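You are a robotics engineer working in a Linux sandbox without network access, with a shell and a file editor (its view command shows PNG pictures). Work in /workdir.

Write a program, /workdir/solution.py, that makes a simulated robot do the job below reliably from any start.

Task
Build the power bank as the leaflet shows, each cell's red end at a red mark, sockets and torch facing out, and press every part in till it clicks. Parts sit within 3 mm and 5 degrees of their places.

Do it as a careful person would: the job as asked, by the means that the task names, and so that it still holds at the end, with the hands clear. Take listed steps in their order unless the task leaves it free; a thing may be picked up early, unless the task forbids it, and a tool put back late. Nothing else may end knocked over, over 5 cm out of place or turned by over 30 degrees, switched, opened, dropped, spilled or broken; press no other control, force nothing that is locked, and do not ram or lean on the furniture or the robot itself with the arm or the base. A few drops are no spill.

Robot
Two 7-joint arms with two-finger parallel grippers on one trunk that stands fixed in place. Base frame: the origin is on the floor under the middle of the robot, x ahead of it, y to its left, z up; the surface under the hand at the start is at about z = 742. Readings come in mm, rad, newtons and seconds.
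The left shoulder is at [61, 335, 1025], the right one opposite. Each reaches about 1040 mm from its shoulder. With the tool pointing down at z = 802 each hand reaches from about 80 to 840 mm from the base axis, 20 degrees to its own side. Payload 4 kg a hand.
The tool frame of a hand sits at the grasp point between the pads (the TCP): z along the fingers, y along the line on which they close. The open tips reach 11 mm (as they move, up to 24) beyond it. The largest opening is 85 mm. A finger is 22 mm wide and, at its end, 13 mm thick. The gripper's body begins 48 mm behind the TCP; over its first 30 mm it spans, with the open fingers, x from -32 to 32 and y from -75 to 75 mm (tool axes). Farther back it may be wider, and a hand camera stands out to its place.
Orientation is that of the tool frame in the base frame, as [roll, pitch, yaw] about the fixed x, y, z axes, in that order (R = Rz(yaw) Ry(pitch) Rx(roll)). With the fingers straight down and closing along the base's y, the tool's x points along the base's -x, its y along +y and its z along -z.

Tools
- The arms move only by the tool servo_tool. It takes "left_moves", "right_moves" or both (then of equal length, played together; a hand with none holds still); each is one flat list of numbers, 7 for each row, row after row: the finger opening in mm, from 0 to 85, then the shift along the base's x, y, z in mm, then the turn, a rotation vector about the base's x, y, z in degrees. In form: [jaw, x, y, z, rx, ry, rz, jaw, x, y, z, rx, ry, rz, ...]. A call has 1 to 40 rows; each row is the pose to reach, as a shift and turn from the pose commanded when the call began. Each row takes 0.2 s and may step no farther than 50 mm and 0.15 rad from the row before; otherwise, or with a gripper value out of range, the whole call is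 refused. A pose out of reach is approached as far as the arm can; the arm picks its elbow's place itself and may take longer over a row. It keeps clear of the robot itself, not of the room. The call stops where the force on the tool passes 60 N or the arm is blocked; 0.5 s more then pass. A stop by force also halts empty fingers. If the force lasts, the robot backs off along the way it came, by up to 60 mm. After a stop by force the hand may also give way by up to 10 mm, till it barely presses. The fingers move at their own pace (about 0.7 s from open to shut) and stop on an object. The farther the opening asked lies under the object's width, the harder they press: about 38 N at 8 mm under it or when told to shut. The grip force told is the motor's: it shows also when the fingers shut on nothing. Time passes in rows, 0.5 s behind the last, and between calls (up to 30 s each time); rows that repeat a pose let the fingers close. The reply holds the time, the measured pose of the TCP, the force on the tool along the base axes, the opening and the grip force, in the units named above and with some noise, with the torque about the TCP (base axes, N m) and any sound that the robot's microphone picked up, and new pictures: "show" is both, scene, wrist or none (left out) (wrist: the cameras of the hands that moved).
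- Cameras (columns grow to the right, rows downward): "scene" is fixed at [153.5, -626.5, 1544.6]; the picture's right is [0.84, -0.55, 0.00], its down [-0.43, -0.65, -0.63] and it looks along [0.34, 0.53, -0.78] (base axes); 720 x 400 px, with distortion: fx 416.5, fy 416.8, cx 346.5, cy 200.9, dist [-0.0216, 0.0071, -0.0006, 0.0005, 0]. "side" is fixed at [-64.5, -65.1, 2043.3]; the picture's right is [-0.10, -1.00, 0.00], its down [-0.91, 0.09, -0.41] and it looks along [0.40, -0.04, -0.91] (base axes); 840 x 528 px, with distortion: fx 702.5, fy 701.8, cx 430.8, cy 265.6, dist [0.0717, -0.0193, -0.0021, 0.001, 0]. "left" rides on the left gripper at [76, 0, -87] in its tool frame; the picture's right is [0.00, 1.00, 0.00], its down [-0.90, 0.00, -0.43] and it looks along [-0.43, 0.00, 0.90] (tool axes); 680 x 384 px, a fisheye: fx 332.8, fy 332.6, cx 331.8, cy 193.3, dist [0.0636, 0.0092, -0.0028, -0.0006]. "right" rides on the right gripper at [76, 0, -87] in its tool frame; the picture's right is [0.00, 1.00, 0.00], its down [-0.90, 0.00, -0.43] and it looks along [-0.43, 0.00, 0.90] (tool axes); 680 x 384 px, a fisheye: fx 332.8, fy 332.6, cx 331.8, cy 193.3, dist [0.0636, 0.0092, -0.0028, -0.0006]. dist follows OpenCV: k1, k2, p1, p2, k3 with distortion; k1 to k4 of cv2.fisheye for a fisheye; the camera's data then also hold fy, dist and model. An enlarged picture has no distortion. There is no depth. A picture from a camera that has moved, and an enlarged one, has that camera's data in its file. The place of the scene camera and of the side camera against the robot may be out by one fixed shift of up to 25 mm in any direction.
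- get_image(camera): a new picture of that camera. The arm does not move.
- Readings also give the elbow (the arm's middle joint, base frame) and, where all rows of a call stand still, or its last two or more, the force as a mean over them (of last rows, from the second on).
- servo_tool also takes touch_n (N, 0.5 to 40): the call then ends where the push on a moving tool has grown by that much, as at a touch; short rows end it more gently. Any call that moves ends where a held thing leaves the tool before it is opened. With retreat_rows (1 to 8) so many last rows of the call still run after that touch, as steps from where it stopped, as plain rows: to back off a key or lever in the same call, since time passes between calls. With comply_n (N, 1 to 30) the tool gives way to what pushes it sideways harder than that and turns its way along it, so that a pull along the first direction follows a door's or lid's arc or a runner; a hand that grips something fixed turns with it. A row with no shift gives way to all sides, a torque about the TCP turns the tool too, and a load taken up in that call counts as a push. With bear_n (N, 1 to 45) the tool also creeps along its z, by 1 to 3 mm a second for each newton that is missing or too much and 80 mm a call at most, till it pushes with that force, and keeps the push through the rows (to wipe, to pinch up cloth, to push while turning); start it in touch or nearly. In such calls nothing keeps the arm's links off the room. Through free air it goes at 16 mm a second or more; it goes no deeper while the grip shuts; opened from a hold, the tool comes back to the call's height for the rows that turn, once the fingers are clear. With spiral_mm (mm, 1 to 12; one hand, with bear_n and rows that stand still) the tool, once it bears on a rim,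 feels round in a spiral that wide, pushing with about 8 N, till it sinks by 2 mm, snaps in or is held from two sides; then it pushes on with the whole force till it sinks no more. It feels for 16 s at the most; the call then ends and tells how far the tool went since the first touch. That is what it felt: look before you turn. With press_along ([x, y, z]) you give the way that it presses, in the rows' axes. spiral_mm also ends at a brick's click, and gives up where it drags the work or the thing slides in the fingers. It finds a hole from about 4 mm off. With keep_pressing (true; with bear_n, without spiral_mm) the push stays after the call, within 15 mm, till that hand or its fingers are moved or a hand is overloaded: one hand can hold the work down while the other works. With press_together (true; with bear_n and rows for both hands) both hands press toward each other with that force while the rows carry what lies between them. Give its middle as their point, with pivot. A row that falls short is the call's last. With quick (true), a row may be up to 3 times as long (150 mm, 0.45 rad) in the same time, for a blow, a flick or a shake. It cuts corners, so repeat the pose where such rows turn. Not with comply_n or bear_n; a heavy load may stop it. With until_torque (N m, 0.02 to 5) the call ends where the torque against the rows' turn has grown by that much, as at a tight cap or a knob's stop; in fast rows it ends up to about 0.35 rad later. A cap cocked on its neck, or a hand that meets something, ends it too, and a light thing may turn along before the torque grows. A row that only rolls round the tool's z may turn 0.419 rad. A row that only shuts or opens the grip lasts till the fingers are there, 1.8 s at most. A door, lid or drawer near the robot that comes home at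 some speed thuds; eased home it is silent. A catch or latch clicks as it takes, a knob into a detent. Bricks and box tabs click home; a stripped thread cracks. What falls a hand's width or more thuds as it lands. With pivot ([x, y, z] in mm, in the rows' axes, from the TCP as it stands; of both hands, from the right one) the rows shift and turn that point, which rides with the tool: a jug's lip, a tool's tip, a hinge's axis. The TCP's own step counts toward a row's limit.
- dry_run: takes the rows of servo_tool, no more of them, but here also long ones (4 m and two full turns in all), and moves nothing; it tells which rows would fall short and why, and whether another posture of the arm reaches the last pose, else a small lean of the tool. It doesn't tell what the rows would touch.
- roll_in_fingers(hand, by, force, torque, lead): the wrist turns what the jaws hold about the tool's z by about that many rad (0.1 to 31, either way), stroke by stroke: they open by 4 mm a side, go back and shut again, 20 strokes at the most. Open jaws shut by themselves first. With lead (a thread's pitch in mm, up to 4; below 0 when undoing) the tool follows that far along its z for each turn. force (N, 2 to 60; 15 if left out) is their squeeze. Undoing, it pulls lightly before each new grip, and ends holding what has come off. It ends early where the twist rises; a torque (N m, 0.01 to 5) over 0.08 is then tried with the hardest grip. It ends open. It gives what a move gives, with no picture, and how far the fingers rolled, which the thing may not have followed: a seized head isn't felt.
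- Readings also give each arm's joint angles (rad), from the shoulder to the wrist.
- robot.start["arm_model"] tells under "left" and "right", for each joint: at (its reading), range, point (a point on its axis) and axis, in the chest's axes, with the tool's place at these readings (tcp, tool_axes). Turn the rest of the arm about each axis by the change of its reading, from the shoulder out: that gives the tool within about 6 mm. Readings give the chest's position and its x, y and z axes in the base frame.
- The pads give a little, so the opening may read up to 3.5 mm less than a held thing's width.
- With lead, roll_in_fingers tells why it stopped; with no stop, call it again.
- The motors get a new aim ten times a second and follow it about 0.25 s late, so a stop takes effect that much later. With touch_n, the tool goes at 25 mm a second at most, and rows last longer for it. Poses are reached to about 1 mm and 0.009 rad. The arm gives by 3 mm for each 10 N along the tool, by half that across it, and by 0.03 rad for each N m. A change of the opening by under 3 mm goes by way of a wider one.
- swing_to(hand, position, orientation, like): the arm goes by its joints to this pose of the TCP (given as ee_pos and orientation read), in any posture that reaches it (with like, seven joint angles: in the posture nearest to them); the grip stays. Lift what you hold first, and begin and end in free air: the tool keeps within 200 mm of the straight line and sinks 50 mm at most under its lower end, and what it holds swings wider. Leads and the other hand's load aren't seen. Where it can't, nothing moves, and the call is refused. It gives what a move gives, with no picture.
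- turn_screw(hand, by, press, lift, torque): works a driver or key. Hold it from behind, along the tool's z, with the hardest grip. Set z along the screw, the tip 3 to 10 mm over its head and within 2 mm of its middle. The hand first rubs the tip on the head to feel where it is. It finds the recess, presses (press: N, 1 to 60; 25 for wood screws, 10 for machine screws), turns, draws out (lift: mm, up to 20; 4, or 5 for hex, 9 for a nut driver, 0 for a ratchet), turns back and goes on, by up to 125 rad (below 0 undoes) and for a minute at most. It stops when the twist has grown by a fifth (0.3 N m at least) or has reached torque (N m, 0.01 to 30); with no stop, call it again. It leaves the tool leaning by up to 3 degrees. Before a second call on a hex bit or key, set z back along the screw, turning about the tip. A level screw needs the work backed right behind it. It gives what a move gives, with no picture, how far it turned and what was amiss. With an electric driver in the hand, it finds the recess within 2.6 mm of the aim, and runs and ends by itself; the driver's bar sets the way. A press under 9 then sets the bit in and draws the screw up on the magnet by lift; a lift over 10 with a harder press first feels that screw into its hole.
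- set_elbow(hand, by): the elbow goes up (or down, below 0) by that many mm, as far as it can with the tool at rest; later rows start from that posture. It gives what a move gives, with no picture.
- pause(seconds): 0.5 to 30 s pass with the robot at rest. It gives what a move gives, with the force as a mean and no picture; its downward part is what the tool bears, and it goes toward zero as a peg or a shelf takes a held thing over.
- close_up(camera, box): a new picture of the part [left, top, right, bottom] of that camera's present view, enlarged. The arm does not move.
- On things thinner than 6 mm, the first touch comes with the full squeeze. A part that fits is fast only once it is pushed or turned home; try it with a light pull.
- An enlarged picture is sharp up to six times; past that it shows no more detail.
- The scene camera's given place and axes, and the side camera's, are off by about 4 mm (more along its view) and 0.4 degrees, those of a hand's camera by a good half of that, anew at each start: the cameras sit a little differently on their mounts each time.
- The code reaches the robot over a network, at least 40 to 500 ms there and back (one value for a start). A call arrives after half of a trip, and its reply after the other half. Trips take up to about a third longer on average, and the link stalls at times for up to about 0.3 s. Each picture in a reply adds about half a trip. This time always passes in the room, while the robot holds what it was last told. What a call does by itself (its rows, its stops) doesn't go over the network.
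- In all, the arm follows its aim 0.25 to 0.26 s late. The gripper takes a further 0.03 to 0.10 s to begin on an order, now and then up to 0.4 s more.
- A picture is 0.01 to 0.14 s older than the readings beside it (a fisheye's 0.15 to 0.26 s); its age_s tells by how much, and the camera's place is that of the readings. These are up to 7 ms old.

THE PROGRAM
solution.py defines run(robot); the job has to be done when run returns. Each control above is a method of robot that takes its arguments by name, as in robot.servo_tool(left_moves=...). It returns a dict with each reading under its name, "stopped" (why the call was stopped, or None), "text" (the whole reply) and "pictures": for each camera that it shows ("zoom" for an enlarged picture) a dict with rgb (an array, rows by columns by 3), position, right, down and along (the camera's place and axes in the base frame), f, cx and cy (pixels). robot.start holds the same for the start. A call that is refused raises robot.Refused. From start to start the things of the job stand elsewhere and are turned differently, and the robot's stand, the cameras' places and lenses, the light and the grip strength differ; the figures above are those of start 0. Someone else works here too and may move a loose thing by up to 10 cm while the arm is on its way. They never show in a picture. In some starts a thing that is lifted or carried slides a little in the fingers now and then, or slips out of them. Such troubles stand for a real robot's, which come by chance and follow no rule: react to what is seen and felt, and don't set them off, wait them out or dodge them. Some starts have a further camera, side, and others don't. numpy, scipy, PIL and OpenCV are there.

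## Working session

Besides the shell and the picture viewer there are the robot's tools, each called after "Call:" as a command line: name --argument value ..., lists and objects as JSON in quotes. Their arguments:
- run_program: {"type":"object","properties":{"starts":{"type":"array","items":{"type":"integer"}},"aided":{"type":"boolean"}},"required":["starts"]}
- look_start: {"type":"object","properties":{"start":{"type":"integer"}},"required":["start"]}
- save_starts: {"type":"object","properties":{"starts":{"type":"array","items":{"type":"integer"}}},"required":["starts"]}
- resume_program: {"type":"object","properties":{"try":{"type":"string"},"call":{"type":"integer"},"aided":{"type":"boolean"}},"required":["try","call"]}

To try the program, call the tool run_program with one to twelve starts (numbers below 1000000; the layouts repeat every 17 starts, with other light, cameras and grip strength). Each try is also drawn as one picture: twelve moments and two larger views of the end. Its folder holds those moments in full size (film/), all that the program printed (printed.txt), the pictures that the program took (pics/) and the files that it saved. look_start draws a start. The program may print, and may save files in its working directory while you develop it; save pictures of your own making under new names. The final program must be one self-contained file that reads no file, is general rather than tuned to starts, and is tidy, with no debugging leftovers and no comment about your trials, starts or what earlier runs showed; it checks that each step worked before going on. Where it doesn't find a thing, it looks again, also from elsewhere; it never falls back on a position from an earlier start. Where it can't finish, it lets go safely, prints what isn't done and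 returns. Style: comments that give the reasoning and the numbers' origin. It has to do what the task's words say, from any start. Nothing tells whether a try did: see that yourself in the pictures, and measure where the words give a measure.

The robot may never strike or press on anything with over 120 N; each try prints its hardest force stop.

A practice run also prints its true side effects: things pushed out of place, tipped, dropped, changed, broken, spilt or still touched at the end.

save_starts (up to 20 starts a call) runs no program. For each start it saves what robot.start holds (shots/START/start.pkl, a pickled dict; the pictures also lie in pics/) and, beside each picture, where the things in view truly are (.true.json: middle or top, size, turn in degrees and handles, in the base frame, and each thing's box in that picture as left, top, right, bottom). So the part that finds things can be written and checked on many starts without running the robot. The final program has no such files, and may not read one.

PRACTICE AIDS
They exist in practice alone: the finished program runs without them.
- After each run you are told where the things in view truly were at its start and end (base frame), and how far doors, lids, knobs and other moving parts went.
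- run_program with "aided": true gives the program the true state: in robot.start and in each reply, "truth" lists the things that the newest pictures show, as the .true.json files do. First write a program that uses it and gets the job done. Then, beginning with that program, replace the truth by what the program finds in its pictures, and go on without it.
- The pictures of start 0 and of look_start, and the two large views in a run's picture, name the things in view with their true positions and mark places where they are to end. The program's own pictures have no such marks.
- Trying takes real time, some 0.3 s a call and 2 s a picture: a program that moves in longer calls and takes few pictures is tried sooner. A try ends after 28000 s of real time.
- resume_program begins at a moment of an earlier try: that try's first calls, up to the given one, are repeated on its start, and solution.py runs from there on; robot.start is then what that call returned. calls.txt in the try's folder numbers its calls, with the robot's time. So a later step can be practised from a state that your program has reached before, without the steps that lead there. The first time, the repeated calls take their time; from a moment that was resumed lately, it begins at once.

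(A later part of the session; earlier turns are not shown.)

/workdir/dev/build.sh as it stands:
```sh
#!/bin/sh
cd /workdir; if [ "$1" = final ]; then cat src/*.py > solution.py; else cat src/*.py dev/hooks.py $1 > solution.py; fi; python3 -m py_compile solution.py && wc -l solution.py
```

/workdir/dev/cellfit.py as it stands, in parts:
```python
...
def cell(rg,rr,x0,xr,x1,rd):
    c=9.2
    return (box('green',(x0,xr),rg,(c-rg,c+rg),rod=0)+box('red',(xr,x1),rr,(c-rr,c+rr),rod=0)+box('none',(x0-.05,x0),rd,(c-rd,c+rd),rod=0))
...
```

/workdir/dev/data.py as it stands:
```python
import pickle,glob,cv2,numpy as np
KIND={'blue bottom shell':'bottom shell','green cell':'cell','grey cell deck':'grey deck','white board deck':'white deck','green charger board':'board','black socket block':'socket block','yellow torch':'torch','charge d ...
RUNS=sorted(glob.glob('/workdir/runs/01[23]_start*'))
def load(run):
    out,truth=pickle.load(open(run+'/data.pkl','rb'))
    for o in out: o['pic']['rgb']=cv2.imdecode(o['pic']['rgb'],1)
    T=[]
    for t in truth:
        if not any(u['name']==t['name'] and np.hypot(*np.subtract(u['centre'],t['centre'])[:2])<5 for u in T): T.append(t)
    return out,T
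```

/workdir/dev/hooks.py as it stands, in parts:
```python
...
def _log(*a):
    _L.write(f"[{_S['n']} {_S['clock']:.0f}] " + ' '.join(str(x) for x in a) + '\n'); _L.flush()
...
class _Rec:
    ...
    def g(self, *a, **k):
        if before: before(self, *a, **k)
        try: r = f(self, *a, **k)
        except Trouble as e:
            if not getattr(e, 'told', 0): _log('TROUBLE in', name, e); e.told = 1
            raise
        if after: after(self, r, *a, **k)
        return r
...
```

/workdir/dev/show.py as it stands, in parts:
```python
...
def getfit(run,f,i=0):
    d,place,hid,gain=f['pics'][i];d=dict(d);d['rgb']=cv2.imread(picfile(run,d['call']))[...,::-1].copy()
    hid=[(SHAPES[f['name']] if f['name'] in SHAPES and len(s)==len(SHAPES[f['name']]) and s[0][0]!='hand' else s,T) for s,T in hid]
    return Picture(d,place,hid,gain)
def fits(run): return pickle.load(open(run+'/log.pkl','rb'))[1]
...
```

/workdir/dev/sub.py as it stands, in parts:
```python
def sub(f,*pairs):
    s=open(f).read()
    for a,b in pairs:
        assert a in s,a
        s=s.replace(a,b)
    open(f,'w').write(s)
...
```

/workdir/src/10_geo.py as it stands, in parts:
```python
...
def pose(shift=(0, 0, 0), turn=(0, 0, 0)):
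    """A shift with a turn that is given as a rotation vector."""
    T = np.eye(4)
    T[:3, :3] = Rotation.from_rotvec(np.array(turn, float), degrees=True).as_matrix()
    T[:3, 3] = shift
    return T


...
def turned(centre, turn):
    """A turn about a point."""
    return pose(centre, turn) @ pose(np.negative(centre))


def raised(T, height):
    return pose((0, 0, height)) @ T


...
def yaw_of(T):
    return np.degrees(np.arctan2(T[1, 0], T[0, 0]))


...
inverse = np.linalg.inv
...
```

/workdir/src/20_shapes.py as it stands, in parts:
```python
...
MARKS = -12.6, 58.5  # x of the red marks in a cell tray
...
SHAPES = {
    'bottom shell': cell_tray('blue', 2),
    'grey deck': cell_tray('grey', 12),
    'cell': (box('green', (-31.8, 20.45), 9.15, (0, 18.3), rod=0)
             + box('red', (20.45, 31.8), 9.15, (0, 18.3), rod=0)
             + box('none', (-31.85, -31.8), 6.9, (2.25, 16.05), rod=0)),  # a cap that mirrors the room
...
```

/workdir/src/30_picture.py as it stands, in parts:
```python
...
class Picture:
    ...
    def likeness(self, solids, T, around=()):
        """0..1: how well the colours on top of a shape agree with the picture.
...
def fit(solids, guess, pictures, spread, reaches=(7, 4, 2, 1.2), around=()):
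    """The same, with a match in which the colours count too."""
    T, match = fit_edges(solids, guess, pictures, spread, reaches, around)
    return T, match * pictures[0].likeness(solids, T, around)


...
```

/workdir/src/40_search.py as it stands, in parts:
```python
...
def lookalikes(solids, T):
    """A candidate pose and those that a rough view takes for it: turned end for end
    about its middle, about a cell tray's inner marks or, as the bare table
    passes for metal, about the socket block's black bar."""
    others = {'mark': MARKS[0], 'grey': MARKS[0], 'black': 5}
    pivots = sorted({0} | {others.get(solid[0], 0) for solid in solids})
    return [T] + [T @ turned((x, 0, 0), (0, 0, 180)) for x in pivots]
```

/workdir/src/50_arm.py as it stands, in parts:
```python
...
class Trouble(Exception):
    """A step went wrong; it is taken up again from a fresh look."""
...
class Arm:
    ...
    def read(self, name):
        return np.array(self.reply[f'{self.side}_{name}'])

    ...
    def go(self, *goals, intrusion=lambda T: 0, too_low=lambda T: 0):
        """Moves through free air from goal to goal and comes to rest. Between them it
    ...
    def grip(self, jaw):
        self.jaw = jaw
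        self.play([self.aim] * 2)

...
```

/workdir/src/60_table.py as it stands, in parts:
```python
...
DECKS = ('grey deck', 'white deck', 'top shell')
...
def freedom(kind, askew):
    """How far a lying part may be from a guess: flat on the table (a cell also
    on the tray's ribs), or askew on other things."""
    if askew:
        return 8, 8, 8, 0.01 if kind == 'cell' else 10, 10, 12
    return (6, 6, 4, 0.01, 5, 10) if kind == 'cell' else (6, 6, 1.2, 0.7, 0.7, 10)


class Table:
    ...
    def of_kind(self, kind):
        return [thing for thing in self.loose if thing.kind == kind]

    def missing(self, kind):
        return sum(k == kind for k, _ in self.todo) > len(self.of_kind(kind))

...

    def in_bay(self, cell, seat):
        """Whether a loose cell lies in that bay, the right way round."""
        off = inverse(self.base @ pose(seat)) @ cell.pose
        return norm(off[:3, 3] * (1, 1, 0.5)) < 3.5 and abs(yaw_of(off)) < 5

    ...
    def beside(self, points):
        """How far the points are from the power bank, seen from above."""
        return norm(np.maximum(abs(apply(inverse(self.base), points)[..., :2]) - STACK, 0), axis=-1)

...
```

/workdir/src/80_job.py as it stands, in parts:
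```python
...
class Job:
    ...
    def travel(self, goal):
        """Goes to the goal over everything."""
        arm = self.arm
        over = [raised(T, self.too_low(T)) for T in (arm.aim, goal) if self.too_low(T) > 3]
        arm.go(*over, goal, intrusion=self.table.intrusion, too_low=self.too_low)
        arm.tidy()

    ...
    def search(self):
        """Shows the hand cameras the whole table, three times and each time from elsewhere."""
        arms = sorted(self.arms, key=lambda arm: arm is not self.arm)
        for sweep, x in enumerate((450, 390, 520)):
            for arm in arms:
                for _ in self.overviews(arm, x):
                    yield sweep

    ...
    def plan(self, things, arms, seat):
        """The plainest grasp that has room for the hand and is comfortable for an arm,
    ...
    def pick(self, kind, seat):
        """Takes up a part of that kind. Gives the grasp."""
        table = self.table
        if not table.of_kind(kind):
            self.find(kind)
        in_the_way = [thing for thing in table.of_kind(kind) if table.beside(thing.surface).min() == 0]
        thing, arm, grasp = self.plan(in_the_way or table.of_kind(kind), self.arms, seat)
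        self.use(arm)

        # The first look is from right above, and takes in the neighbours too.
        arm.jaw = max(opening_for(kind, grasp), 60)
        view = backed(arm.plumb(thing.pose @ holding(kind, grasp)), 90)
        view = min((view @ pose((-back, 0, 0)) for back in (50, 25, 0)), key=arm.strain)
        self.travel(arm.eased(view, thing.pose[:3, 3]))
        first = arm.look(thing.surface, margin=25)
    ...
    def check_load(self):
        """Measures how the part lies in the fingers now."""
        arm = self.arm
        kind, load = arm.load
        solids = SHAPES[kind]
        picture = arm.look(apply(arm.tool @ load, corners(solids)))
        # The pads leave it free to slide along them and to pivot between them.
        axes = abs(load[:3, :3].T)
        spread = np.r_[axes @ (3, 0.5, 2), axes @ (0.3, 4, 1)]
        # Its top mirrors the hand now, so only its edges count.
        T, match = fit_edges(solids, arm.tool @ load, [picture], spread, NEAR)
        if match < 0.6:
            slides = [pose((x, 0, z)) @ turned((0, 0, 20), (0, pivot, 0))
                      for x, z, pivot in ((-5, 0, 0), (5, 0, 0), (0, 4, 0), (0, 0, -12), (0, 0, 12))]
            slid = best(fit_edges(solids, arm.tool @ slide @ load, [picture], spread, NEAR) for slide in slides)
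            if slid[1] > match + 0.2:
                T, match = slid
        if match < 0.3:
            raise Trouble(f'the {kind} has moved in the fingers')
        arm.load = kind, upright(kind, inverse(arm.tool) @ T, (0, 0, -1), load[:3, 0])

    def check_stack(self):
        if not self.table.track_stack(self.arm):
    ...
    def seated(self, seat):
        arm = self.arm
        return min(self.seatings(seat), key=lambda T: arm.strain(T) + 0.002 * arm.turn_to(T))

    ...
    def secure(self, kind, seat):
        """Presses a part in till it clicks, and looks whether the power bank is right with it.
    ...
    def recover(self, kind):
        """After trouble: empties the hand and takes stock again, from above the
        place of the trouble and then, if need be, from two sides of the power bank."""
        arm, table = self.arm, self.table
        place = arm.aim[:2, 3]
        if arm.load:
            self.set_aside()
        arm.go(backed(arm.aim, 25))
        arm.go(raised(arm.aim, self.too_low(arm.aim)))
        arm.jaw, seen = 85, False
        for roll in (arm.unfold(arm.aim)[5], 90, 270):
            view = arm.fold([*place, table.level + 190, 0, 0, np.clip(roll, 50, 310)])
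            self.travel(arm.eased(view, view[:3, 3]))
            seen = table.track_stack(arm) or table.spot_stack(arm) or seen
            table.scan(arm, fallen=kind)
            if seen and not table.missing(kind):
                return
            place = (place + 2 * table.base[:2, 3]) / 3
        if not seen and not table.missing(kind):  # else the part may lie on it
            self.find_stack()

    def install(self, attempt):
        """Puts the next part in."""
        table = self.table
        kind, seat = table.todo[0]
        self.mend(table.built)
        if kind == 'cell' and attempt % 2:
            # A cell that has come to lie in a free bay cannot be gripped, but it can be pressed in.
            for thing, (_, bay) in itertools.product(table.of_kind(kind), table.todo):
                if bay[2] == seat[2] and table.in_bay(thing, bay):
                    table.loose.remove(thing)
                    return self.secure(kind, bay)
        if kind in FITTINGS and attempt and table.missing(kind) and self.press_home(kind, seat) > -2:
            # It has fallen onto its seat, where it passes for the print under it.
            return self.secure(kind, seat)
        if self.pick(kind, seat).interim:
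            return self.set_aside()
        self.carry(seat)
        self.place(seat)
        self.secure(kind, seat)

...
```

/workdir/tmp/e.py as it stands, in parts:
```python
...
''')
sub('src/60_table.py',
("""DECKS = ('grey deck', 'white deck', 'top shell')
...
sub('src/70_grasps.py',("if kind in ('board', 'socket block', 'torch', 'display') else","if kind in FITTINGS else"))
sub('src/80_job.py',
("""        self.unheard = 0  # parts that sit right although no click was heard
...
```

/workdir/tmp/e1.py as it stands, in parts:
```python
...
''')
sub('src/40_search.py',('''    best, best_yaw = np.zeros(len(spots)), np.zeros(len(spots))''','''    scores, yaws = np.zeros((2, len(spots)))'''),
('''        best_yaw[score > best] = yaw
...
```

```bash
cd /workdir && sed -n 244,262p runs/030_start228/trace.txt | cut -c1-200; python3 dev/show.py 030_start228 308 312 317 328 2>&1 | tail -3; cat src/30_picture.py
```

```text
[293 555]    fit stack m0.87 e0.90 [301.29 -33.55 741.88] y-91.5 t0.0 d [-0.1   0.29  0.18] [-0.    0.    0.04] pic [293]
[295 557]    fit cell m0.90 e0.92 [363.55   6.04 776.72] y-91.4 t0.4 d [-0.5  -0.16 -1.55] [ 0.01 -0.19  0.24] pic [295]
[295 557]   seated [311.52 -70.12 775.18] y-91.7 t0.2 load [-0.69  0.16 30.78] y-0.2 t0.2
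[295 557]    to [311.52 -70.12 797.18] y-91.7 t0.2 risk [0.5 0.6 0.7 0.8 0.9 1.  1.  1.  1.  1. ]
[297 564] DROP cell 11.546762414404219
[298 565]    grip 32 32.5 F [-0.7 -0.4  0.4]
[298 565] TROUBLE in install the cell was dropped for practice
[298 565] recover
[304 572]    fit stack m0.75 e0.90 [301.18 -33.99 741.84] y-91.5 t0.0 d [ 0.44 -0.1   0.14] [-0.   -0.01  0.  ] pic [304]
[308 576]    fit cell m0.50 e0.60 [311.73 -58.5  749.89] y87.9 t3.3 d [-5.3   0.27  8.19] [-0.01  3.29 -2.15] pic [308]
[308 576]    fit cell m0.06 e0.15 [311.69 -59.56 750.31] y-92.2 t0.5 d [ 6.35 -0.31  8.61] [ 0.    0.54 -2.2 ] pic [308]
[308 576]    fit cell m0.56 e0.67 [311.74 -59.22 751.31] y87.8 t4.2 d [-6.02  0.26  9.61] [-0.01  4.22 -2.17] pic [308]
[308 576]    fit cell m0.65 e0.72 [311.8  -57.06 753.05] y87.9 t2.0 d [-2.27  0.2  10.46] [  0.05 -19.96  -2.08] pic [308]
[308 576]    fit cell m0.59 e0.66 [311.85 -51.89 753.6 ] y87.6 t27.4 d [-0.01  0.15 11.61] [ 0.01 -9.36 -2.12] pic [308]
[308 576]    fit cell m0.03 e0.13 [311.76 -57.12 752.85] y-92.0 t2.1 d [ 3.91 -0.24 11.15] [ 0.05  2.07 -2.03] pic [308]
[308 576]    fit cell m0.08 e0.19 [311.68 -57.4  753.55] y-92.0 t9.7 d [ 5.23 -0.32 13.42] [ 0.05 -8.35 -2.01] pic [308]
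[308 576]    fit cell m0.04 e0.18 [311.75 -58.33 751.75] y-91.8 t6.4 d [ 3.05 -0.25  8.68] [-0.04 11.64 -1.82] pic [308]
[308 576]   scan - [] + [('cell', '[311.76 -57.05 753.05] y87.9 t2.0')]
[308 576] ===== cell (35.5, 11, 2.7) try 1 fast 3 3


# ---------------------------------------------------------------- pictures
# Typical colours, under an exposure that gives the mat its listed colour. The
# later tones of a colour are those of side faces, which mirror the red mat.
PALETTE = {'mat': [(172, 76, 56)],
           'red': [(205, 55, 50), (205, 35, 25)],
           'orange': [(236, 113, 47), (255, 155, 68), (135, 52, 18)],
           'yellow': [(225, 180, 25), (165, 112, 25)],
           'green': [(80, 144, 88), (40, 110, 60)],
           'blue': [(56, 76, 132), (44, 31, 45)],
           'cyan': [(72, 162, 205)],
           'plain': [(120, 120, 118), (62, 44, 38)]}


def tint(rgb):
    """Two numbers for hue and saturation that do not depend on brightness."""
    r, g, b = np.moveaxis(np.asarray(rgb, np.float32), -1, 0)
    return np.stack([r - g, g - b], -1) / (r + g + b + 20)[..., None]


class Picture:
    """A picture with its camera's place and the bodies that may hide things in it."""

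    def __init__(self, data, place, hidden_by, gain):
        self.data, self.place, self.hidden_by = data, place, hidden_by
        self.rgb = cv2.GaussianBlur(data['rgb'].astype(np.float32), (0, 0), 0.8)
        some = self.rgb[::4, ::4]
        mat = some[norm(tint(some) - tint(PALETTE['mat'][0]), axis=-1) < 0.08]
        self.gain = sum(PALETTE['mat'][0]) / np.median(mat.sum(1)) if len(mat) > 1000 else gain

    def maps(self):
        """A 0..1 map for each colour."""
        tints = tint(self.rgb)
        maps = {name: sum((1 + ((tints - tint(tone)) ** 2).sum(-1) / 0.06 ** 2) ** -4 for tone in tones)
                for name, tones in PALETTE.items()}
        total = sum(maps.values()) + 1e-12
        maps = {name: near / total for name, near in maps.items()}
        # Colourless surfaces differ by brightness alone. Shadows blur the
        # limits, so the ranges overlap.
        level, plain = self.rgb.mean(-1) * float(self.gain) + 1, maps['plain']
        above = {limit: 1 / (1 + (limit / level) ** 8) for limit in (35, 80, 115, 125, 165)}
        return dict(maps, white=plain * above[115], metal=plain * above[80], black=plain * (1 - above[80]),
                    dark=plain * (1 - above[125]), grey=plain * above[35] * (1 - above[165]),
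                    mark=maps['red'] + maps['mat'], none=0.4 * maps['mat'])

    @property
    def eye(self):
        return self.place[:3, 3]

    def project(self, points):
        x, y, z = np.moveaxis(apply(inverse(self.place), points), -1, 0)
        d = self.data
        if d.get('model') == 'fisheye':
            off = np.hypot(x, y) + 1e-9
            angle = np.arctan2(off, z)
            scale = angle * np.polyval([*d['dist'][::-1], 1], angle ** 2) / off
        else:
            scale = 1 / np.maximum(z, 1e-6)
        return np.stack([d['cx'] + d['f'] * x * scale, d['cy'] + d.get('fy', d['f']) * y * scale], -1)

    def clear(self):
        """A map that is 0 where the hand or its load hides the view."""
        mask = np.ones(self.rgb.shape[:2], np.float32)
        steps = np.array(list(itertools.product((0, 0.5, 1), repeat=3)))
        for solids, T in self.hidden_by:
            for _, low, high, _ in solids:
                points = apply(T, low + steps * (high - low))
                ahead = apply(inverse(self.place), points)[:, 2] > 10
                if ahead.sum() > 2:
                    hull = cv2.convexHull(np.clip(self.project(points[ahead]), -1e4, 1e4).astype(np.int32))
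                    cv2.fillConvexPoly(mask, hull, 0)
        return mask

    def inside(self, pixels):
        return ((pixels > 1) & (pixels < np.array(self.rgb.shape[1::-1]) - 2)).all(-1)

    def read(self, layer, pixels):
        """Values of a colour map, or of an image, at a 2-D array of pixels."""
        image = self.maps[layer] if isinstance(layer, str) else layer
        return cv2.remap(image, pixels.astype(np.float32), None, cv2.INTER_LINEAR,
                         borderMode=cv2.BORDER_REPLICATE)

    def scene(self, solids, T, around):
        return [(solids, T), *around, *(body for body in self.hidden_by if body[0] is not solids)]

    def unhidden(self, scene, points):
        free = cast(scene, self.eye, points)[0] > norm(points - self.eye, axis=1) - 0.1
        return free & self.inside(self.project(points))

    def shows(self, solids, T, around=()):
        """Whether most of a shape at that pose would be in view."""
        points, colours = top_view(solids, 4)
        points = apply(T, points[colours != 'none'])
        return self.unhidden([*self.hidden_by, *around], points).mean() > 0.7

    def likeness(self, solids, T, around=()):
        """0..1: how well the colours on top of a shape agree with the picture.
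        Small patches count nearly as much as large ones: they tell the ends apart."""
        points, colours = top_view(solids, 1.5 if bounds(solids)[1][0] > 40 else 0.5)
        shares, weights = [0.03], [1e-6]
        for colour in set(colours.flat) - {'none', 'any'}:
            patch = points[cv2.erode((colours == colour).astype(np.uint8), np.ones((3, 3)), borderValue=0) > 0]
            some = apply(T, np.random.default_rng(0).permutation(patch)[:80])
            some = some[self.unhidden(self.scene(solids, T, around), some)]
            if len(some) >= 10:
                shares.append(0.03 + 0.97 * self.read(str(colour), self.project(some)[None]).mean())
                weights.append(len(patch) ** 0.25)
        return float(np.exp(np.average(np.log(shares), weights=weights)))

    def agreement(self, bodies, points):
        """0..1: how well the bodies explain the colours that are seen toward the points."""
        colours, pixels = cast(bodies, self.eye, points)[1], self.project(points)
        return sum(self.read(str(colour), pixels[None, colours == colour]).sum()
                   for colour in set(colours) - {'any'}) / len(points)

    def visible(self, solids, T, around=()):
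        """Points on those colour edges of a shape that this camera can see,
        the direction across each edge and the colours on its two sides."""
        points, ways = outline(solids, apply(inverse(T), self.eye), 2.5 if bounds(solids)[1][0] > 40 else 1.2)
        points = apply(T, points)
        across = unit(np.cross(ways @ T[:3, :3].T, points - self.eye))
        scene = self.scene(solids, T, around)
        keep = self.unhidden(scene, points)
        points, across = points[keep], across[keep]
        before, left, right, after = (cast(scene, self.eye, points + s * across)[1]
                                      for s in (-0.4, -0.03, 0.03, 0.4))
        keep = (before != after) & (before == left) & (after == right)
        keep &= ~np.isin(before, ('hand', 'any')) & ~np.isin(after, ('hand', 'any'))
        return points[keep], across[keep], before[keep], after[keep]

    def edges(self, solids, T, reach, around=()):
        """Looks for a shape's colour edges up to reach mm from where they
        should be. Gives the edge points, the direction across each edge, how
        far that way the picture has it, and how clear it is (0: not found)."""
        points, across, before, after = self.visible(solids, T, around)
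        if not len(points):
            return points, across, np.zeros(0), np.zeros(0)

        # The colour maps tell which step along the profile is the edge ...
        step = max(0.8 * np.median(norm(points - self.eye, axis=1)) / self.data['f'], 0.15)
        window, count = max(int(0.7 / step), 2), int(reach / step) + 1
        offsets = np.arange(-count - window - 2, count + window + 3) * step
        pixels = self.project(points[:, None] + offsets[:, None] * across[:, None])
        mid = np.arange(window + 2, len(offsets) - window - 2)

        def both_sides(profile):
            return (sum(profile[:, mid + way * k] for k in range(1, window + 1)) / window for way in (-1, 1))

        jump, own = np.zeros((2, len(points), len(mid)))
        for colour in set(before) | set(after):
            behind, ahead = both_sides(self.read(str(colour), pixels))
            jump += ((after == colour).astype(float) - (before == colour))[:, None] * (ahead - behind)
            if colour != 'none':
                own += (before == colour)[:, None] * behind + (after == colour)[:, None] * ahead
        # The background may have the part's own colour; then any contrast counts, though less.
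        rgb = self.read(self.rgb, pixels)
        behind, ahead = both_sides(rgb)
        contrast = np.minimum(norm(ahead - behind, axis=-1) / (norm(ahead + behind, axis=-1) + 40) / 0.12, 1)
        outer = ((before == 'none') | (after == 'none'))[:, None]
        jump = np.where(outer, np.maximum(jump / 1.1, 0.5 * own * contrast), jump / 1.5)
        peak = np.argmax(jump * (1 - 0.3 * (offsets[mid] / reach) ** 2), 1)
        rows = np.arange(len(points))
        clear = np.clip((jump[rows, peak] - 0.25) / 0.35, 0, 1) * self.inside(pixels).all(1)

        # ... and the picture's own gradient where exactly it lies.
        near = mid[peak][:, None] + np.arange(-window - 1, window + 2)
        colours = rgb[rows[:, None], near]
        change = unit(colours[:, -2] - colours[:, 1])
        slope = np.maximum(((colours[:, 2:] - colours[:, :-2]) * change[:, None]).sum(-1), 0) ** 3 + 1e-9
        found = (slope * offsets[near[:, 1:-1]]).sum(1) / slope.sum(1)
        return points, across, found, clear


def lever(points, across, T):
    """How far each edge moves for 1 mm and 1 degree along and about T's axes."""
    R = T[:3, :3]
    return np.hstack([across @ R, np.radians(np.cross(points - T[:3, 3], across) @ R)])


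def solve(levers, found, clear, off_prior, spread, reach):
    """The step that best explains the edges and stays near the prior. Stray
    edges lose weight; a true one is trusted to about half a millimetre, as
    neighbours share their errors."""
    step = np.zeros(levers.shape[1])
    for width in np.geomspace(reach, max(reach / 6, 0.2), 8):
        weight = clear / (1 + ((found - levers @ step) / width) ** 2) ** 2 / 0.5 ** 2
        normal = levers.T @ (levers * weight[:, None]) + np.diag(1 / spread ** 2)
        step = np.linalg.solve(normal, levers.T @ (weight * found) - off_prior / spread ** 2)
    return step


def fit_edges(solids, guess, pictures, spread, reaches=(7, 4, 2, 1.2), around=()):
    """Moves a shape till its edges match the pictures. spread: how far it may
    be from the guess along and about its own axes; around: bodies that may
    hide it. Gives its pose and how well the edges match, 0..1."""
    T, spread = guess, np.array(spread, float)
    for reach in reaches:
        seen = [picture.edges(solids, T, reach, around) for picture in pictures]
        points, across, found, clear = map(np.concatenate, zip(*seen))
        if len(points) < 12:
            return T, 0.0
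        levers, off = lever(points, across, T), inverse(guess) @ T
        step = solve(levers, found, clear, np.r_[off[:3, 3], turn_of(off)], spread, reach)
        T = T @ pose(step[:3], step[3:])
    # Long edges would still match after a shift along them, so those that fix
    # the one and the other level direction count equally.
    good = (clear > 0.3) & (abs(found - levers @ step) < 0.6)
    weights = levers[:, np.argsort(abs(T[2, :3]))[:2]] ** 2
    return T, float(np.sqrt(np.prod(good @ weights / (weights.sum(0) + 1e-9))))


def fit(solids, guess, pictures, spread, reaches=(7, 4, 2, 1.2), around=()):
    """The same, with a match in which the colours count too."""
    T, match = fit_edges(solids, guess, pictures, spread, reaches, around)
    return T, match * pictures[0].likeness(solids, T, around)


NEAR = 5, 2.5, 1.2  # the reaches for a guess that is good already
```

View /workdir/tmp/a.png

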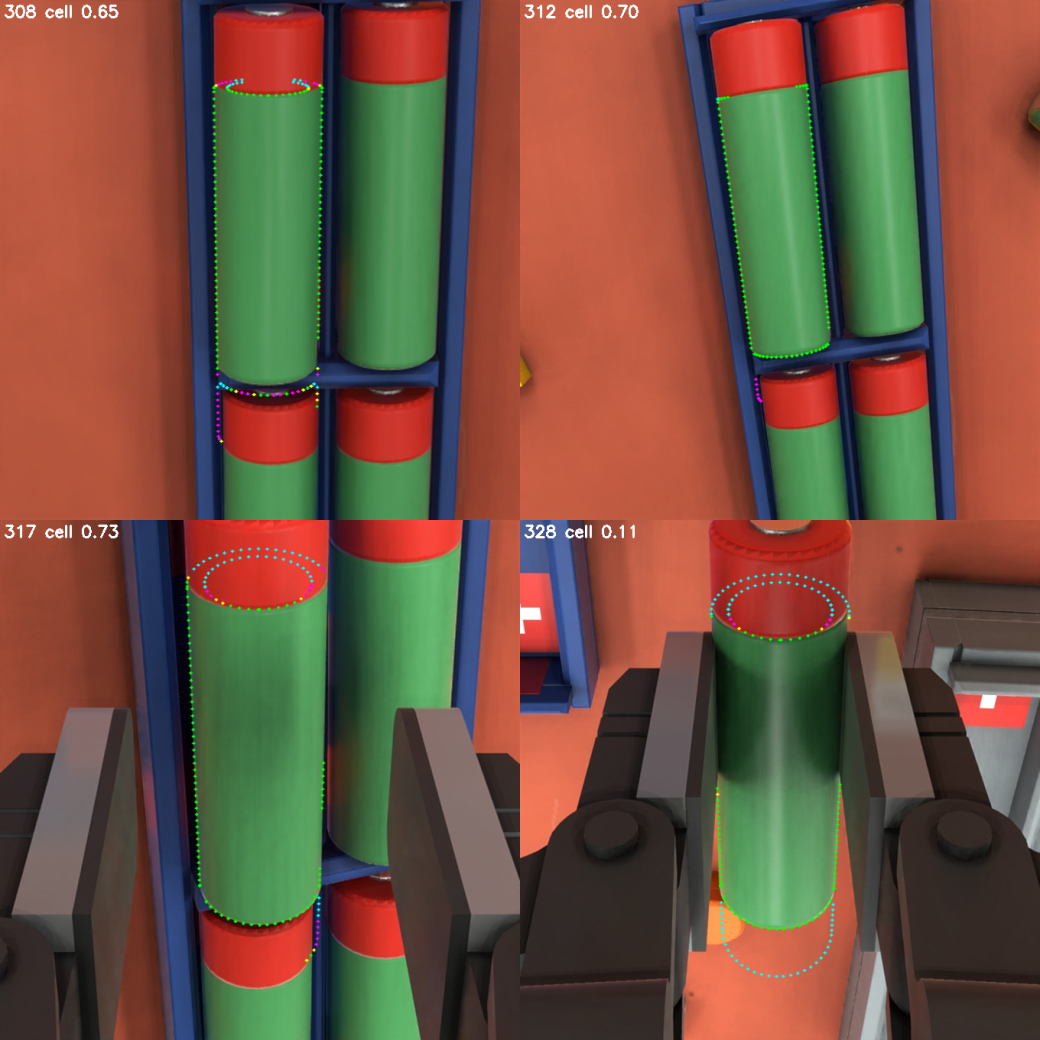

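```bash
cd /workdir && cat dev/hooks.py | head -120; cat dev/lib.py; cat dev/sub.py; cat dev/show.py
```

```text
# ======== development only
import pickle as _pk, time as _tm, traceback as _tb
np.set_printoptions(precision=2, suppress=True, linewidth=200)
_L = open('trace.txt', 'w'); _FITS = []; _S = dict(n=0, clock=0, pics=0, job=None)
def _log(*a):
    _L.write(f"[{_S['n']} {_S['clock']:.0f}] " + ' '.join(str(x) for x in a) + '\n'); _L.flush()
def _p(T): return f"{T[:3,3]} y{yaw_of(T):.1f} t{np.degrees(np.arccos(np.clip(abs(T[2,2]),0,1))):.1f}"
def _name(solids):
    return next((k for k, v in SHAPES.items() if v is solids), 'stack')
class _Rec:
    def __init__(s, robot):
        s._r = robot; s.start = robot.start; s.Refused = robot.Refused; s.log = []
    def __getattr__(s, n):
        f = getattr(s._r, n)
        def call(**k):
            r = f(**k); _S['n'] += 1; _S['clock'] = r.get('clock', _S['clock'])
            for p in (r.get('pictures') or {}).values(): p['call'] = _S['n']
            if r.get('truth'): _S['truth'] = r['truth']
            s.log.append((n, k, {a: b for a, b in r.items() if a not in ('pictures', 'text')}))
            if r.get('heard'): _log('   HEARD', r['heard'])
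            if r.get('stopped') and 'as much as was asked' not in r['stopped']: _log('   STOPPED', r['stopped'])
            return r
        return call
_fit = fit_edges
def fit_edges(solids, guess, pictures, spread, reaches=(7, 4, 2, 1.2), around=()):
    T, e = _fit(solids, guess, pictures, spread, reaches, around); d = inverse(guess) @ T; m = e * pictures[0].likeness(solids, T, around); k = dict(around=around)
    _log('   fit', _name(solids), f'm{m:.2f} e{e:.2f}', _p(T), 'd', d[:3, 3], turn_of(d), 'pic', [p.data.get('call') for p in pictures])
    _FITS.append(dict(name=_name(solids), solids=solids, guess=guess, T=T, m=m, spread=spread, around=k.get('around', ()), pics=[({a: b for a, b in p.data.items() if a != 'rgb'}, p.place, p.hidden_by, p.gain) for p in pictures]))
    return T, e
def _wrap(cls, name, before=None, after=None):
    f = getattr(cls, name, None)
    if f is None: return
    def g(self, *a, **k):
        if before: before(self, *a, **k)
        try: r = f(self, *a, **k)
        except Trouble as e:
            if not getattr(e, 'told', 0): _log('TROUBLE in', name, e); e.told = 1
            raise
        if after: after(self, r, *a, **k)
        return r
    setattr(cls, name, g)
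_wrap(Job, 'install', lambda s, attempt: _log('=====', *s.table.todo[0], 'try', attempt, 'fast', s.fastened, len(s.table.built)))
for _n in 'pick carry place secure recover set_aside find find_stack press_home let_go nudge reseat'.split():
    _wrap(Job, _n, lambda s, *a, _n=_n, **k: _log(_n), (lambda s, r, *a, **k: _log('  left', r)) if _n == 'press_home' else None)
_wrap(Job, 'plan', after=lambda s, g, *a, **k: _log('  plan', g[1].side, np.array(g[2], float).round(1), _p(g[0].pose), 'ov', round(overlap(g[0].pose @ holding(g[0].kind, g[2]), opening_for(g[0].kind, g[2]), s.table.obstacles(g[0])), 1), 'tool', g[1].unfold(g[0].pose @ holding(g[0].kind, g[2]))[3:].round()))
_wrap(Job, 'travel', lambda s, goal: s.arm.load and _log('   to', _p(goal), 'risk', s.table.risk(s.arm.load[0])[s.table.index(np.linspace(s.arm.aim[:3, 3], goal[:3, 3], 10))].round(1)))
_wrap(Job, 'feel_level', after=lambda s, r: _log('level', s.table.level))
_wrap(Job, 'prepare', after=lambda s, r: _log('stock', s.table.back, [(t.kind, *t.pose[:3, 3].round().astype(int).tolist()) for t in s.table.loose]))
_wrap(Arm, 'calibrate', after=lambda s, r, *a: _log('mount', s.side, s.mount[:3, 3], _p(r)))
_wrap(Arm, 'feel', after=lambda s, r, goal, force, pace: _log('   feel', force, 'touch' if r else 'free', 'tool-goal', (s.tool - goal)[:3, 3], 'z', round(s.tool[2, 3], 2), 'F', s.read('force')))
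_wrap(Arm, 'settle', lambda s, *a, **k: _S.update(n0=_S['n']), lambda s, r, goal, within: _log('   settle', within, 'n', _S['n'] - _S['n0'], (s.tool - goal)[:3, 3], turn_of(s.tool @ inverse(goal))))
_wrap(Arm, 'grip', after=lambda s, r, jaw: _log('   grip', round(jaw), s.read('opening'), 'F', s.read('force')))
_wrap(Arm, 'go', after=lambda s, r, *a, **k: (norm((s.tool - s.aim)[:3, 3]) > 3 or abs(s.joints[6]) > 165 or norm(s.read('force')) > 5) and _log('   go', s.side, (s.tool - s.aim)[:3, 3], s.joints.round(), 'F', s.read('force')))
_wrap(Arm, 'tidy', lambda s: _S.update(q=s.joints, n1=_S['n'], e=s.read('elbow')), lambda s, r: _S['n'] > _S['n1'] and _log('   tidy', _S['n'] - _S['n1'], _S['q'].round(), s.joints.round(), _S['e'].round()))
_wrap(Job, 'check_both', after=lambda s, r: _log('  seated', _p(s.seated(s.table.todo[0][1])), 'load', _p(s.arm.load[1])))
def _truth():
    return [(t['name'], *map(int, t['centre']), t['tilt']) for t in _S.get('truth', []) if t['tilt'] > 3 or t['centre'][2] > 759]
_wrap(Table, 'scan', lambda s, *a, **k: _S.update(old=list(s.loose)), lambda s, r, *a, **k: _log('  scan -', [t.kind for t in _S['old'] if t not in s.loose], '+', [(t.kind, _p(t.pose)) for t in s.loose if t not in _S['old']]))
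_run = run
def run(robot):
    robot = _Rec(robot); t0 = _tm.time(); c0 = _tm.process_time()
    try: _run(robot)
    except Exception:
        _log(_tb.format_exc()); print(_tb.format_exc()[-600:])
    finally:
        _log('real', round(_tm.time() - t0), 'cpu', round(_tm.process_time() - c0)); _pk.dump((robot.log, _FITS), open('log.pkl', 'wb'))
import sys,glob,os
sys.path[:0]=['/workdir/dev']
from data import *
np.set_printoptions(precision=2,suppress=True,linewidth=170)
for _f in sorted(glob.glob('/workdir/src/*.py')): exec(compile(open(_f).read(),_f,'exec'))
def truepose(t):
    k=KIND[t['name']]
    return k,flat(t['centre'][0],t['centre'][1],t['centre'][2]-9.2 if k=='cell' else t['foot_top_z'][0],t['yaw'])
X0=np.array([[0,-.902,-.431,75.75],[1,0,0,0],[0,-.431,.902,-87.1],[0,0,0,1]]);X0[:3,:3]=Rotation.from_matrix(X0[:3,:3]).as_matrix()
def pic(o,mount=X0):
    p=Picture(o['pic'],o['tool']@mount,[(gripper(o['jaw']),o['tool'])],1);p.tool=o['tool'];return p
def overlay(p,bodies,reach=1.2,scale=1):
    im=np.ascontiguousarray(p.data['rgb'].copy());im=cv2.resize(im,None,fx=scale,fy=scale)
    P,A,F,C=p.edges(*bodies[0],reach,bodies[1:])
    for u,f,c in zip((p.project(P)+.5)*scale-.5,F,C):
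        col=(0,255,0) if c>.3 and abs(f)<.3 else (255,255,0) if c>.3 and abs(f)<.6 else (255,0,255) if c>.3 else (0,255,255)
        cv2.circle(im,(int(u[0]*8),int(u[1]*8)),12,col,-1,cv2.LINE_AA,3)
    return im
def mont(ims,cols,out='tmp/a.png',size=None):
    if size: ims=[cv2.resize(i,(size,int(size*i.shape[0]/i.shape[1])),interpolation=cv2.INTER_AREA) for i in ims]
    h=max(i.shape[0] for i in ims);w=max(i.shape[1] for i in ims)
    im=np.zeros((h*((len(ims)+cols-1)//cols),w*cols,3),np.uint8)
    for k,i in enumerate(ims): im[h*(k//cols):h*(k//cols)+i.shape[0],w*(k%cols):w*(k%cols)+i.shape[1]]=i
    cv2.imwrite(out,im[...,::-1])
def sub(f,*pairs):
    s=open(f).read()
    for a,b in pairs:
        assert a in s,a
        s=s.replace(a,b)
    open(f,'w').write(s)
def between(f,a,b,new):
    s=open(f).read();i=s.index(a);j=s.index(b,i) if b else len(s)
    open(f,'w').write(s[:i]+new+s[j:])
"""show.py run call [call...] : overlays of the fits that used these pictures"""
import sys;sys.path[:0]=['/workdir/dev']
from lib import *
@functools.cache
def picfile(run,call):
    log=pickle.load(open(run+'/log.pkl','rb'))[0];k=sum(n in('get_image','close_up') for n,_,_ in log[:call])
    return sorted([f for f in glob.glob(f'{run}/pics/*.png') if '/000_' not in f],key=lambda f:int(os.path.basename(f).split('_')[0]))[k-1]
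def getfit(run,f,i=0):
    d,place,hid,gain=f['pics'][i];d=dict(d);d['rgb']=cv2.imread(picfile(run,d['call']))[...,::-1].copy()
    hid=[(SHAPES[f['name']] if f['name'] in SHAPES and len(s)==len(SHAPES[f['name']]) and s[0][0]!='hand' else s,T) for s,T in hid]
    return Picture(d,place,hid,gain)
def fits(run): return pickle.load(open(run+'/log.pkl','rb'))[1]
if __name__=='__main__':
    ims=[]
    for a in sys.argv[1:]:
        if not a[0].isdigit() or '_' in a: run=glob.glob('/workdir/runs/'+a)[0];F=fits(run);continue
        c,_,j=a.partition('.');c=int(c);fs=[f for f in F if f['pics'][0][0]['call']==c]
        if not fs: ims.append(cv2.imread(picfile(run,c))[...,::-1]);continue
        f=fs[int(j)] if j else max(fs,key=lambda f:f['m']);p=getfit(run,f);s=SHAPES.get(f['name'],f['solids'])
        im=overlay(p,[(s,f['T']),*f['around']]);cv2.putText(im,f"{a} {f['name']} {f['m']:.2f}",(5,22),0,.7,(255,255,255),2);ims.append(im)
    mont(ims,min(len(ims),3 if len(ims)>4 else 2),size=680 if len(ims)<=2 else 520 if len(ims)<=4 else 450)
```

```bash
cd /workdir && python3 - <<'E'
import glob,re,collections,numpy as np
D=collections.defaultdict(list)
for f in sorted(glob.glob('runs/02[4-9]*/trace.txt')+glob.glob('runs/030*/trace.txt')):
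    L=open(f).read().split('\n')
    for i,l in enumerate(L):
        if ' seated ' in l:
            j=i-1
            while j>i-4 and ' fit ' not in L[j]: j-=1
            m=re.search(r'\[(\d+) .*fit (.*?) m([\d.]+) e([\d.]+)',L[j])
            if m and m[2]!='stack' and j>=i-2:
                D[m[2]].append((float(m[3])/max(float(m[4]),.01),float(m[4]),f.split('/')[1],m[1]))
for k,v in D.items():
    v=sorted(set(v)); a=np.array([x[0] for x in v]); e=np.array([x[1] for x in v])
    print(k,len(v),'likeness',np.round(np.percentile(a,[0,1,5,50]),2),'edges',np.round(np.percentile(e,[0,1,5,50]),2),[(round(x[0],2),x[1],x[2],x[3]) for x in v[:4]])
E
```

```text
cell 760 likeness [0.22 0.72 0.84 0.94] edges [0.45 0.67 0.71 0.91] [(0.22, 0.45, '030_start228', '333'), (0.24, 0.45, '030_start228', '328'), (0.68, 0.66, '027_start196', '453'), (0.69, 0.72, '027_start196', '461')]
grey deck 48 likeness [0.93 0.93 0.94 0.95] edges [0.8  0.8  0.94 0.98] [(0.93, 0.98, '029_start223', '308'), (0.94, 0.97, '026_start191', '325'), (0.94, 0.81, '030_start232', '319'), (0.94, 0.98, '029_start219', '309')]
white deck 46 likeness [0.95 0.95 0.95 0.96] edges [0.92 0.94 0.96 0.99] [(0.95, 0.97, '029_start223', '490'), (0.95, 0.98, '027_start203', '506'), (0.95, 0.98, '029_start220', '504'), (0.95, 0.99, '028_start208', '608')]
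board 88 likeness [0.72 0.73 0.77 0.9 ] edges [0.73 0.75 0.76 0.88] [(0.72, 0.75, '027_start205', '547'), (0.73, 0.77, '027_start205', '541'), (0.75, 0.8, '028_start214', '647'), (0.76, 0.83, '026_start192', '526')]
socket block 90 likeness [0.91 0.91 0.92 0.98] edges [0.69 0.75 0.88 0.99] [(0.91, 0.98, '027_start198', '581'), (0.91, 0.98, '028_start213', '563'), (0.92, 0.98, '027_start196', '561'), (0.92, 0.98, '028_start215', '560')]
torch 93 likeness [0.44 0.46 0.5  0.84] edges [0.39 0.39 0.43 0.71] [(0.44, 0.43, '028_start197', '662'), (0.46, 0.39, '028_start216', '593'), (0.46, 0.41, '029_start225', '658'), (0.47, 0.66, '029_start231', '680')]
display 85 likeness [0.95 0.95 0.96 0.99] edges [0.8  0.81 0.82 0.85] [(0.95, 0.91, '028_start200', '666'), (0.95, 0.84, '028_start207', '637'), (0.95, 0.84, '029_start223', '654'), (0.95, 0.85, '027_start205', '677')]
top shell 41 likeness [0.91 0.93 0.96 0.99] edges [0.83 0.83 0.85 0.89] [(0.91, 0.94, '026_start191', '856'), (0.95, 0.96, '026_start194', '867'), (0.96, 1.0, '029_start223', '696'), (0.97, 0.88, '026_start192', '828')]
button 84 likeness [0.07 0.07 0.08 0.46] edges [0.41 0.42 0.43 0.74] [(0.07, 0.58, '027_start204', '758'), (0.07, 0.57, '029_start221', '726'), (0.08, 0.52, '027_start202', '767'), (0.08, 0.51, '027_start206', '756')]
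```

```bash
cd /workdir && cp -r src dev/old/src030 && python3 - <<'E'
import sys; sys.path.insert(0,'dev')
from sub import *
sub('src/40_search.py',
('''    """A candidate pose and those that a rough view takes for it: turned end for end
    about its middle, about a cell tray's inner marks or, as the bare table
    passes for metal, about the socket block's black bar."""
    others = {'mark': MARKS[0], 'grey': MARKS[0], 'black': 5}''',
'''    """A candidate pose and those that a rough view takes for it: turned end for end about
    its middle, about a cell tray's inner marks, about a cell's green part (with the red
    end of the next cell) or about the socket block's black bar (with the table for metal)."""
    others = {'mark': MARKS[0], 'red': -5.7, 'black': 5}'''))
sub('src/60_table.py',
('''    def in_bay(self, cell, seat):
        """Whether a loose cell lies in that bay, the right way round."""
        off = inverse(self.base @ pose(seat)) @ cell.pose
''','''    def on_top(self, kind):
        """The loose parts of that kind that lie on the power bank."""
        return [thing for thing in self.of_kind(kind) if self.beside(thing.surface).min() == 0]

    def sits(self, thing, seat):
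        """Whether a loose part lies on that seat, the right way round."""
        off = inverse(self.base @ pose(seat)) @ thing.pose
'''))
sub('src/80_job.py',
('''        in_the_way = [thing for thing in table.of_kind(kind) if table.beside(thing.surface).min() == 0]
        thing, arm, grasp = self.plan(in_the_way or table.of_kind(kind), self.arms, seat)''',
'''        thing, arm, grasp = self.plan(table.on_top(kind) or table.of_kind(kind), self.arms, seat)'''),
('''            raise Trouble(f'the {kind} has moved in the fingers')
''','''            raise Trouble(f'the {kind} has moved in the fingers')
        if kind == 'cell' and picture.likeness(solids, T) < 0.45:  # about 0.9 if right, 0.2 if reversed
            raise Trouble('the cell is the wrong way round')
'''),
('''            if seen and not table.missing(kind):
                return
''','''            seen = seen or bool(table.on_top(kind))  # which may hide it
            if seen and not table.missing(kind):
                return
'''),
('''        if kind == 'cell' and attempt % 2:
            # A cell that has come to lie in a free bay cannot be gripped, but it can be pressed in.
            for thing, (_, bay) in itertools.product(table.of_kind(kind), table.todo):
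                if bay[2] == seat[2] and table.in_bay(thing, bay):
                    table.loose.remove(thing)
                    return self.secure(kind, bay)
''','''        if attempt % 2 or self.fastened > len(table.built):
            # A part that has fallen onto a free seat is pressed in there. Gripping it is
            # left to every second attempt, and is ruled out if it has clicked in by itself.
            for thing, (other, place) in itertools.product(table.of_kind(kind), table.todo):
                if (other, place[2]) == (kind, seat[2]) and table.sits(thing, place):
                    table.loose.remove(thing)
                    return self.secure(kind, place)
'''))
E
grep -n "'grey'" src/*.py | head; cat > dev/exp7.py <<'E'


# practise: decks lost above or near their seat
import zlib as _z
_E = dict(done=set())
_place = Job.place
def _pl(s, seat):
    kind = s.arm.load[0]
    if 'seed' not in _E: _E['seed'] = _z.crc32(s.arm.robot.start['pictures']['scene']['rgb'].tobytes()); _log('seed', _E['seed'])
    if (kind in DECKS or kind == 'cell' and len(s.table.built) == 3 + 5 * (_E['seed'] % 2)) and kind not in _E['done']:
        _E['done'].add(kind); g = np.random.default_rng([_E['seed'], len(kind), ord(kind[0])])
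        h = 10 + 12 * g.random(); off = (g.normal(0, 1, 3) * (9, 6, 6)) * (g.random() < .5 and kind != 'cell')
        T = s.seated(seat); T = pose((s.table.base[:3, :3] @ (off[0], off[1], 0))) @ turned(T[:3, 3], (0, 0, off[2])) @ T
        s.travel(raised(T, 24)); s.arm.go(raised(T, max(h, 16 * (kind == 'cell'), 19 * off.any()))); _log('DROP', kind, h, off)
        s.arm.load = None; s.arm.grip(min(s.arm.width + 14, 85))
        raise Trouble(f'the {kind} was dropped for practice')
    return _place(s, seat)
Job.place = _pl
E
dev/build.sh dev/exp7.py
```

```text
src/20_shapes.py:48:    'grey deck': cell_tray('grey', 12),
1756 solution.py
```

```bash
cd /workdir && cat > tmp/t.py <<'E'
import sys;sys.path[:0]=['/workdir/dev']
from show import *
run='/workdir/runs/030_start228';F=[f for f in fits(run) if f['pics'][0][0]['call']==308]
p=getfit(run,F[0])
for g in lookalikes(SHAPES['cell'],F[0]['guess']):
    T,m=fit(SHAPES['cell'],g,[p],freedom('cell',False));print(T[:3,3],round(yaw_of(T),1),round(m,2))
E
python3 tmp/t.py
```

```text
[311.73 -58.5  749.89] 87.9 0.5
[311.31 -69.77 750.55] -92.2 0.84
[311.69 -59.56 750.31] -92.2 0.06
```

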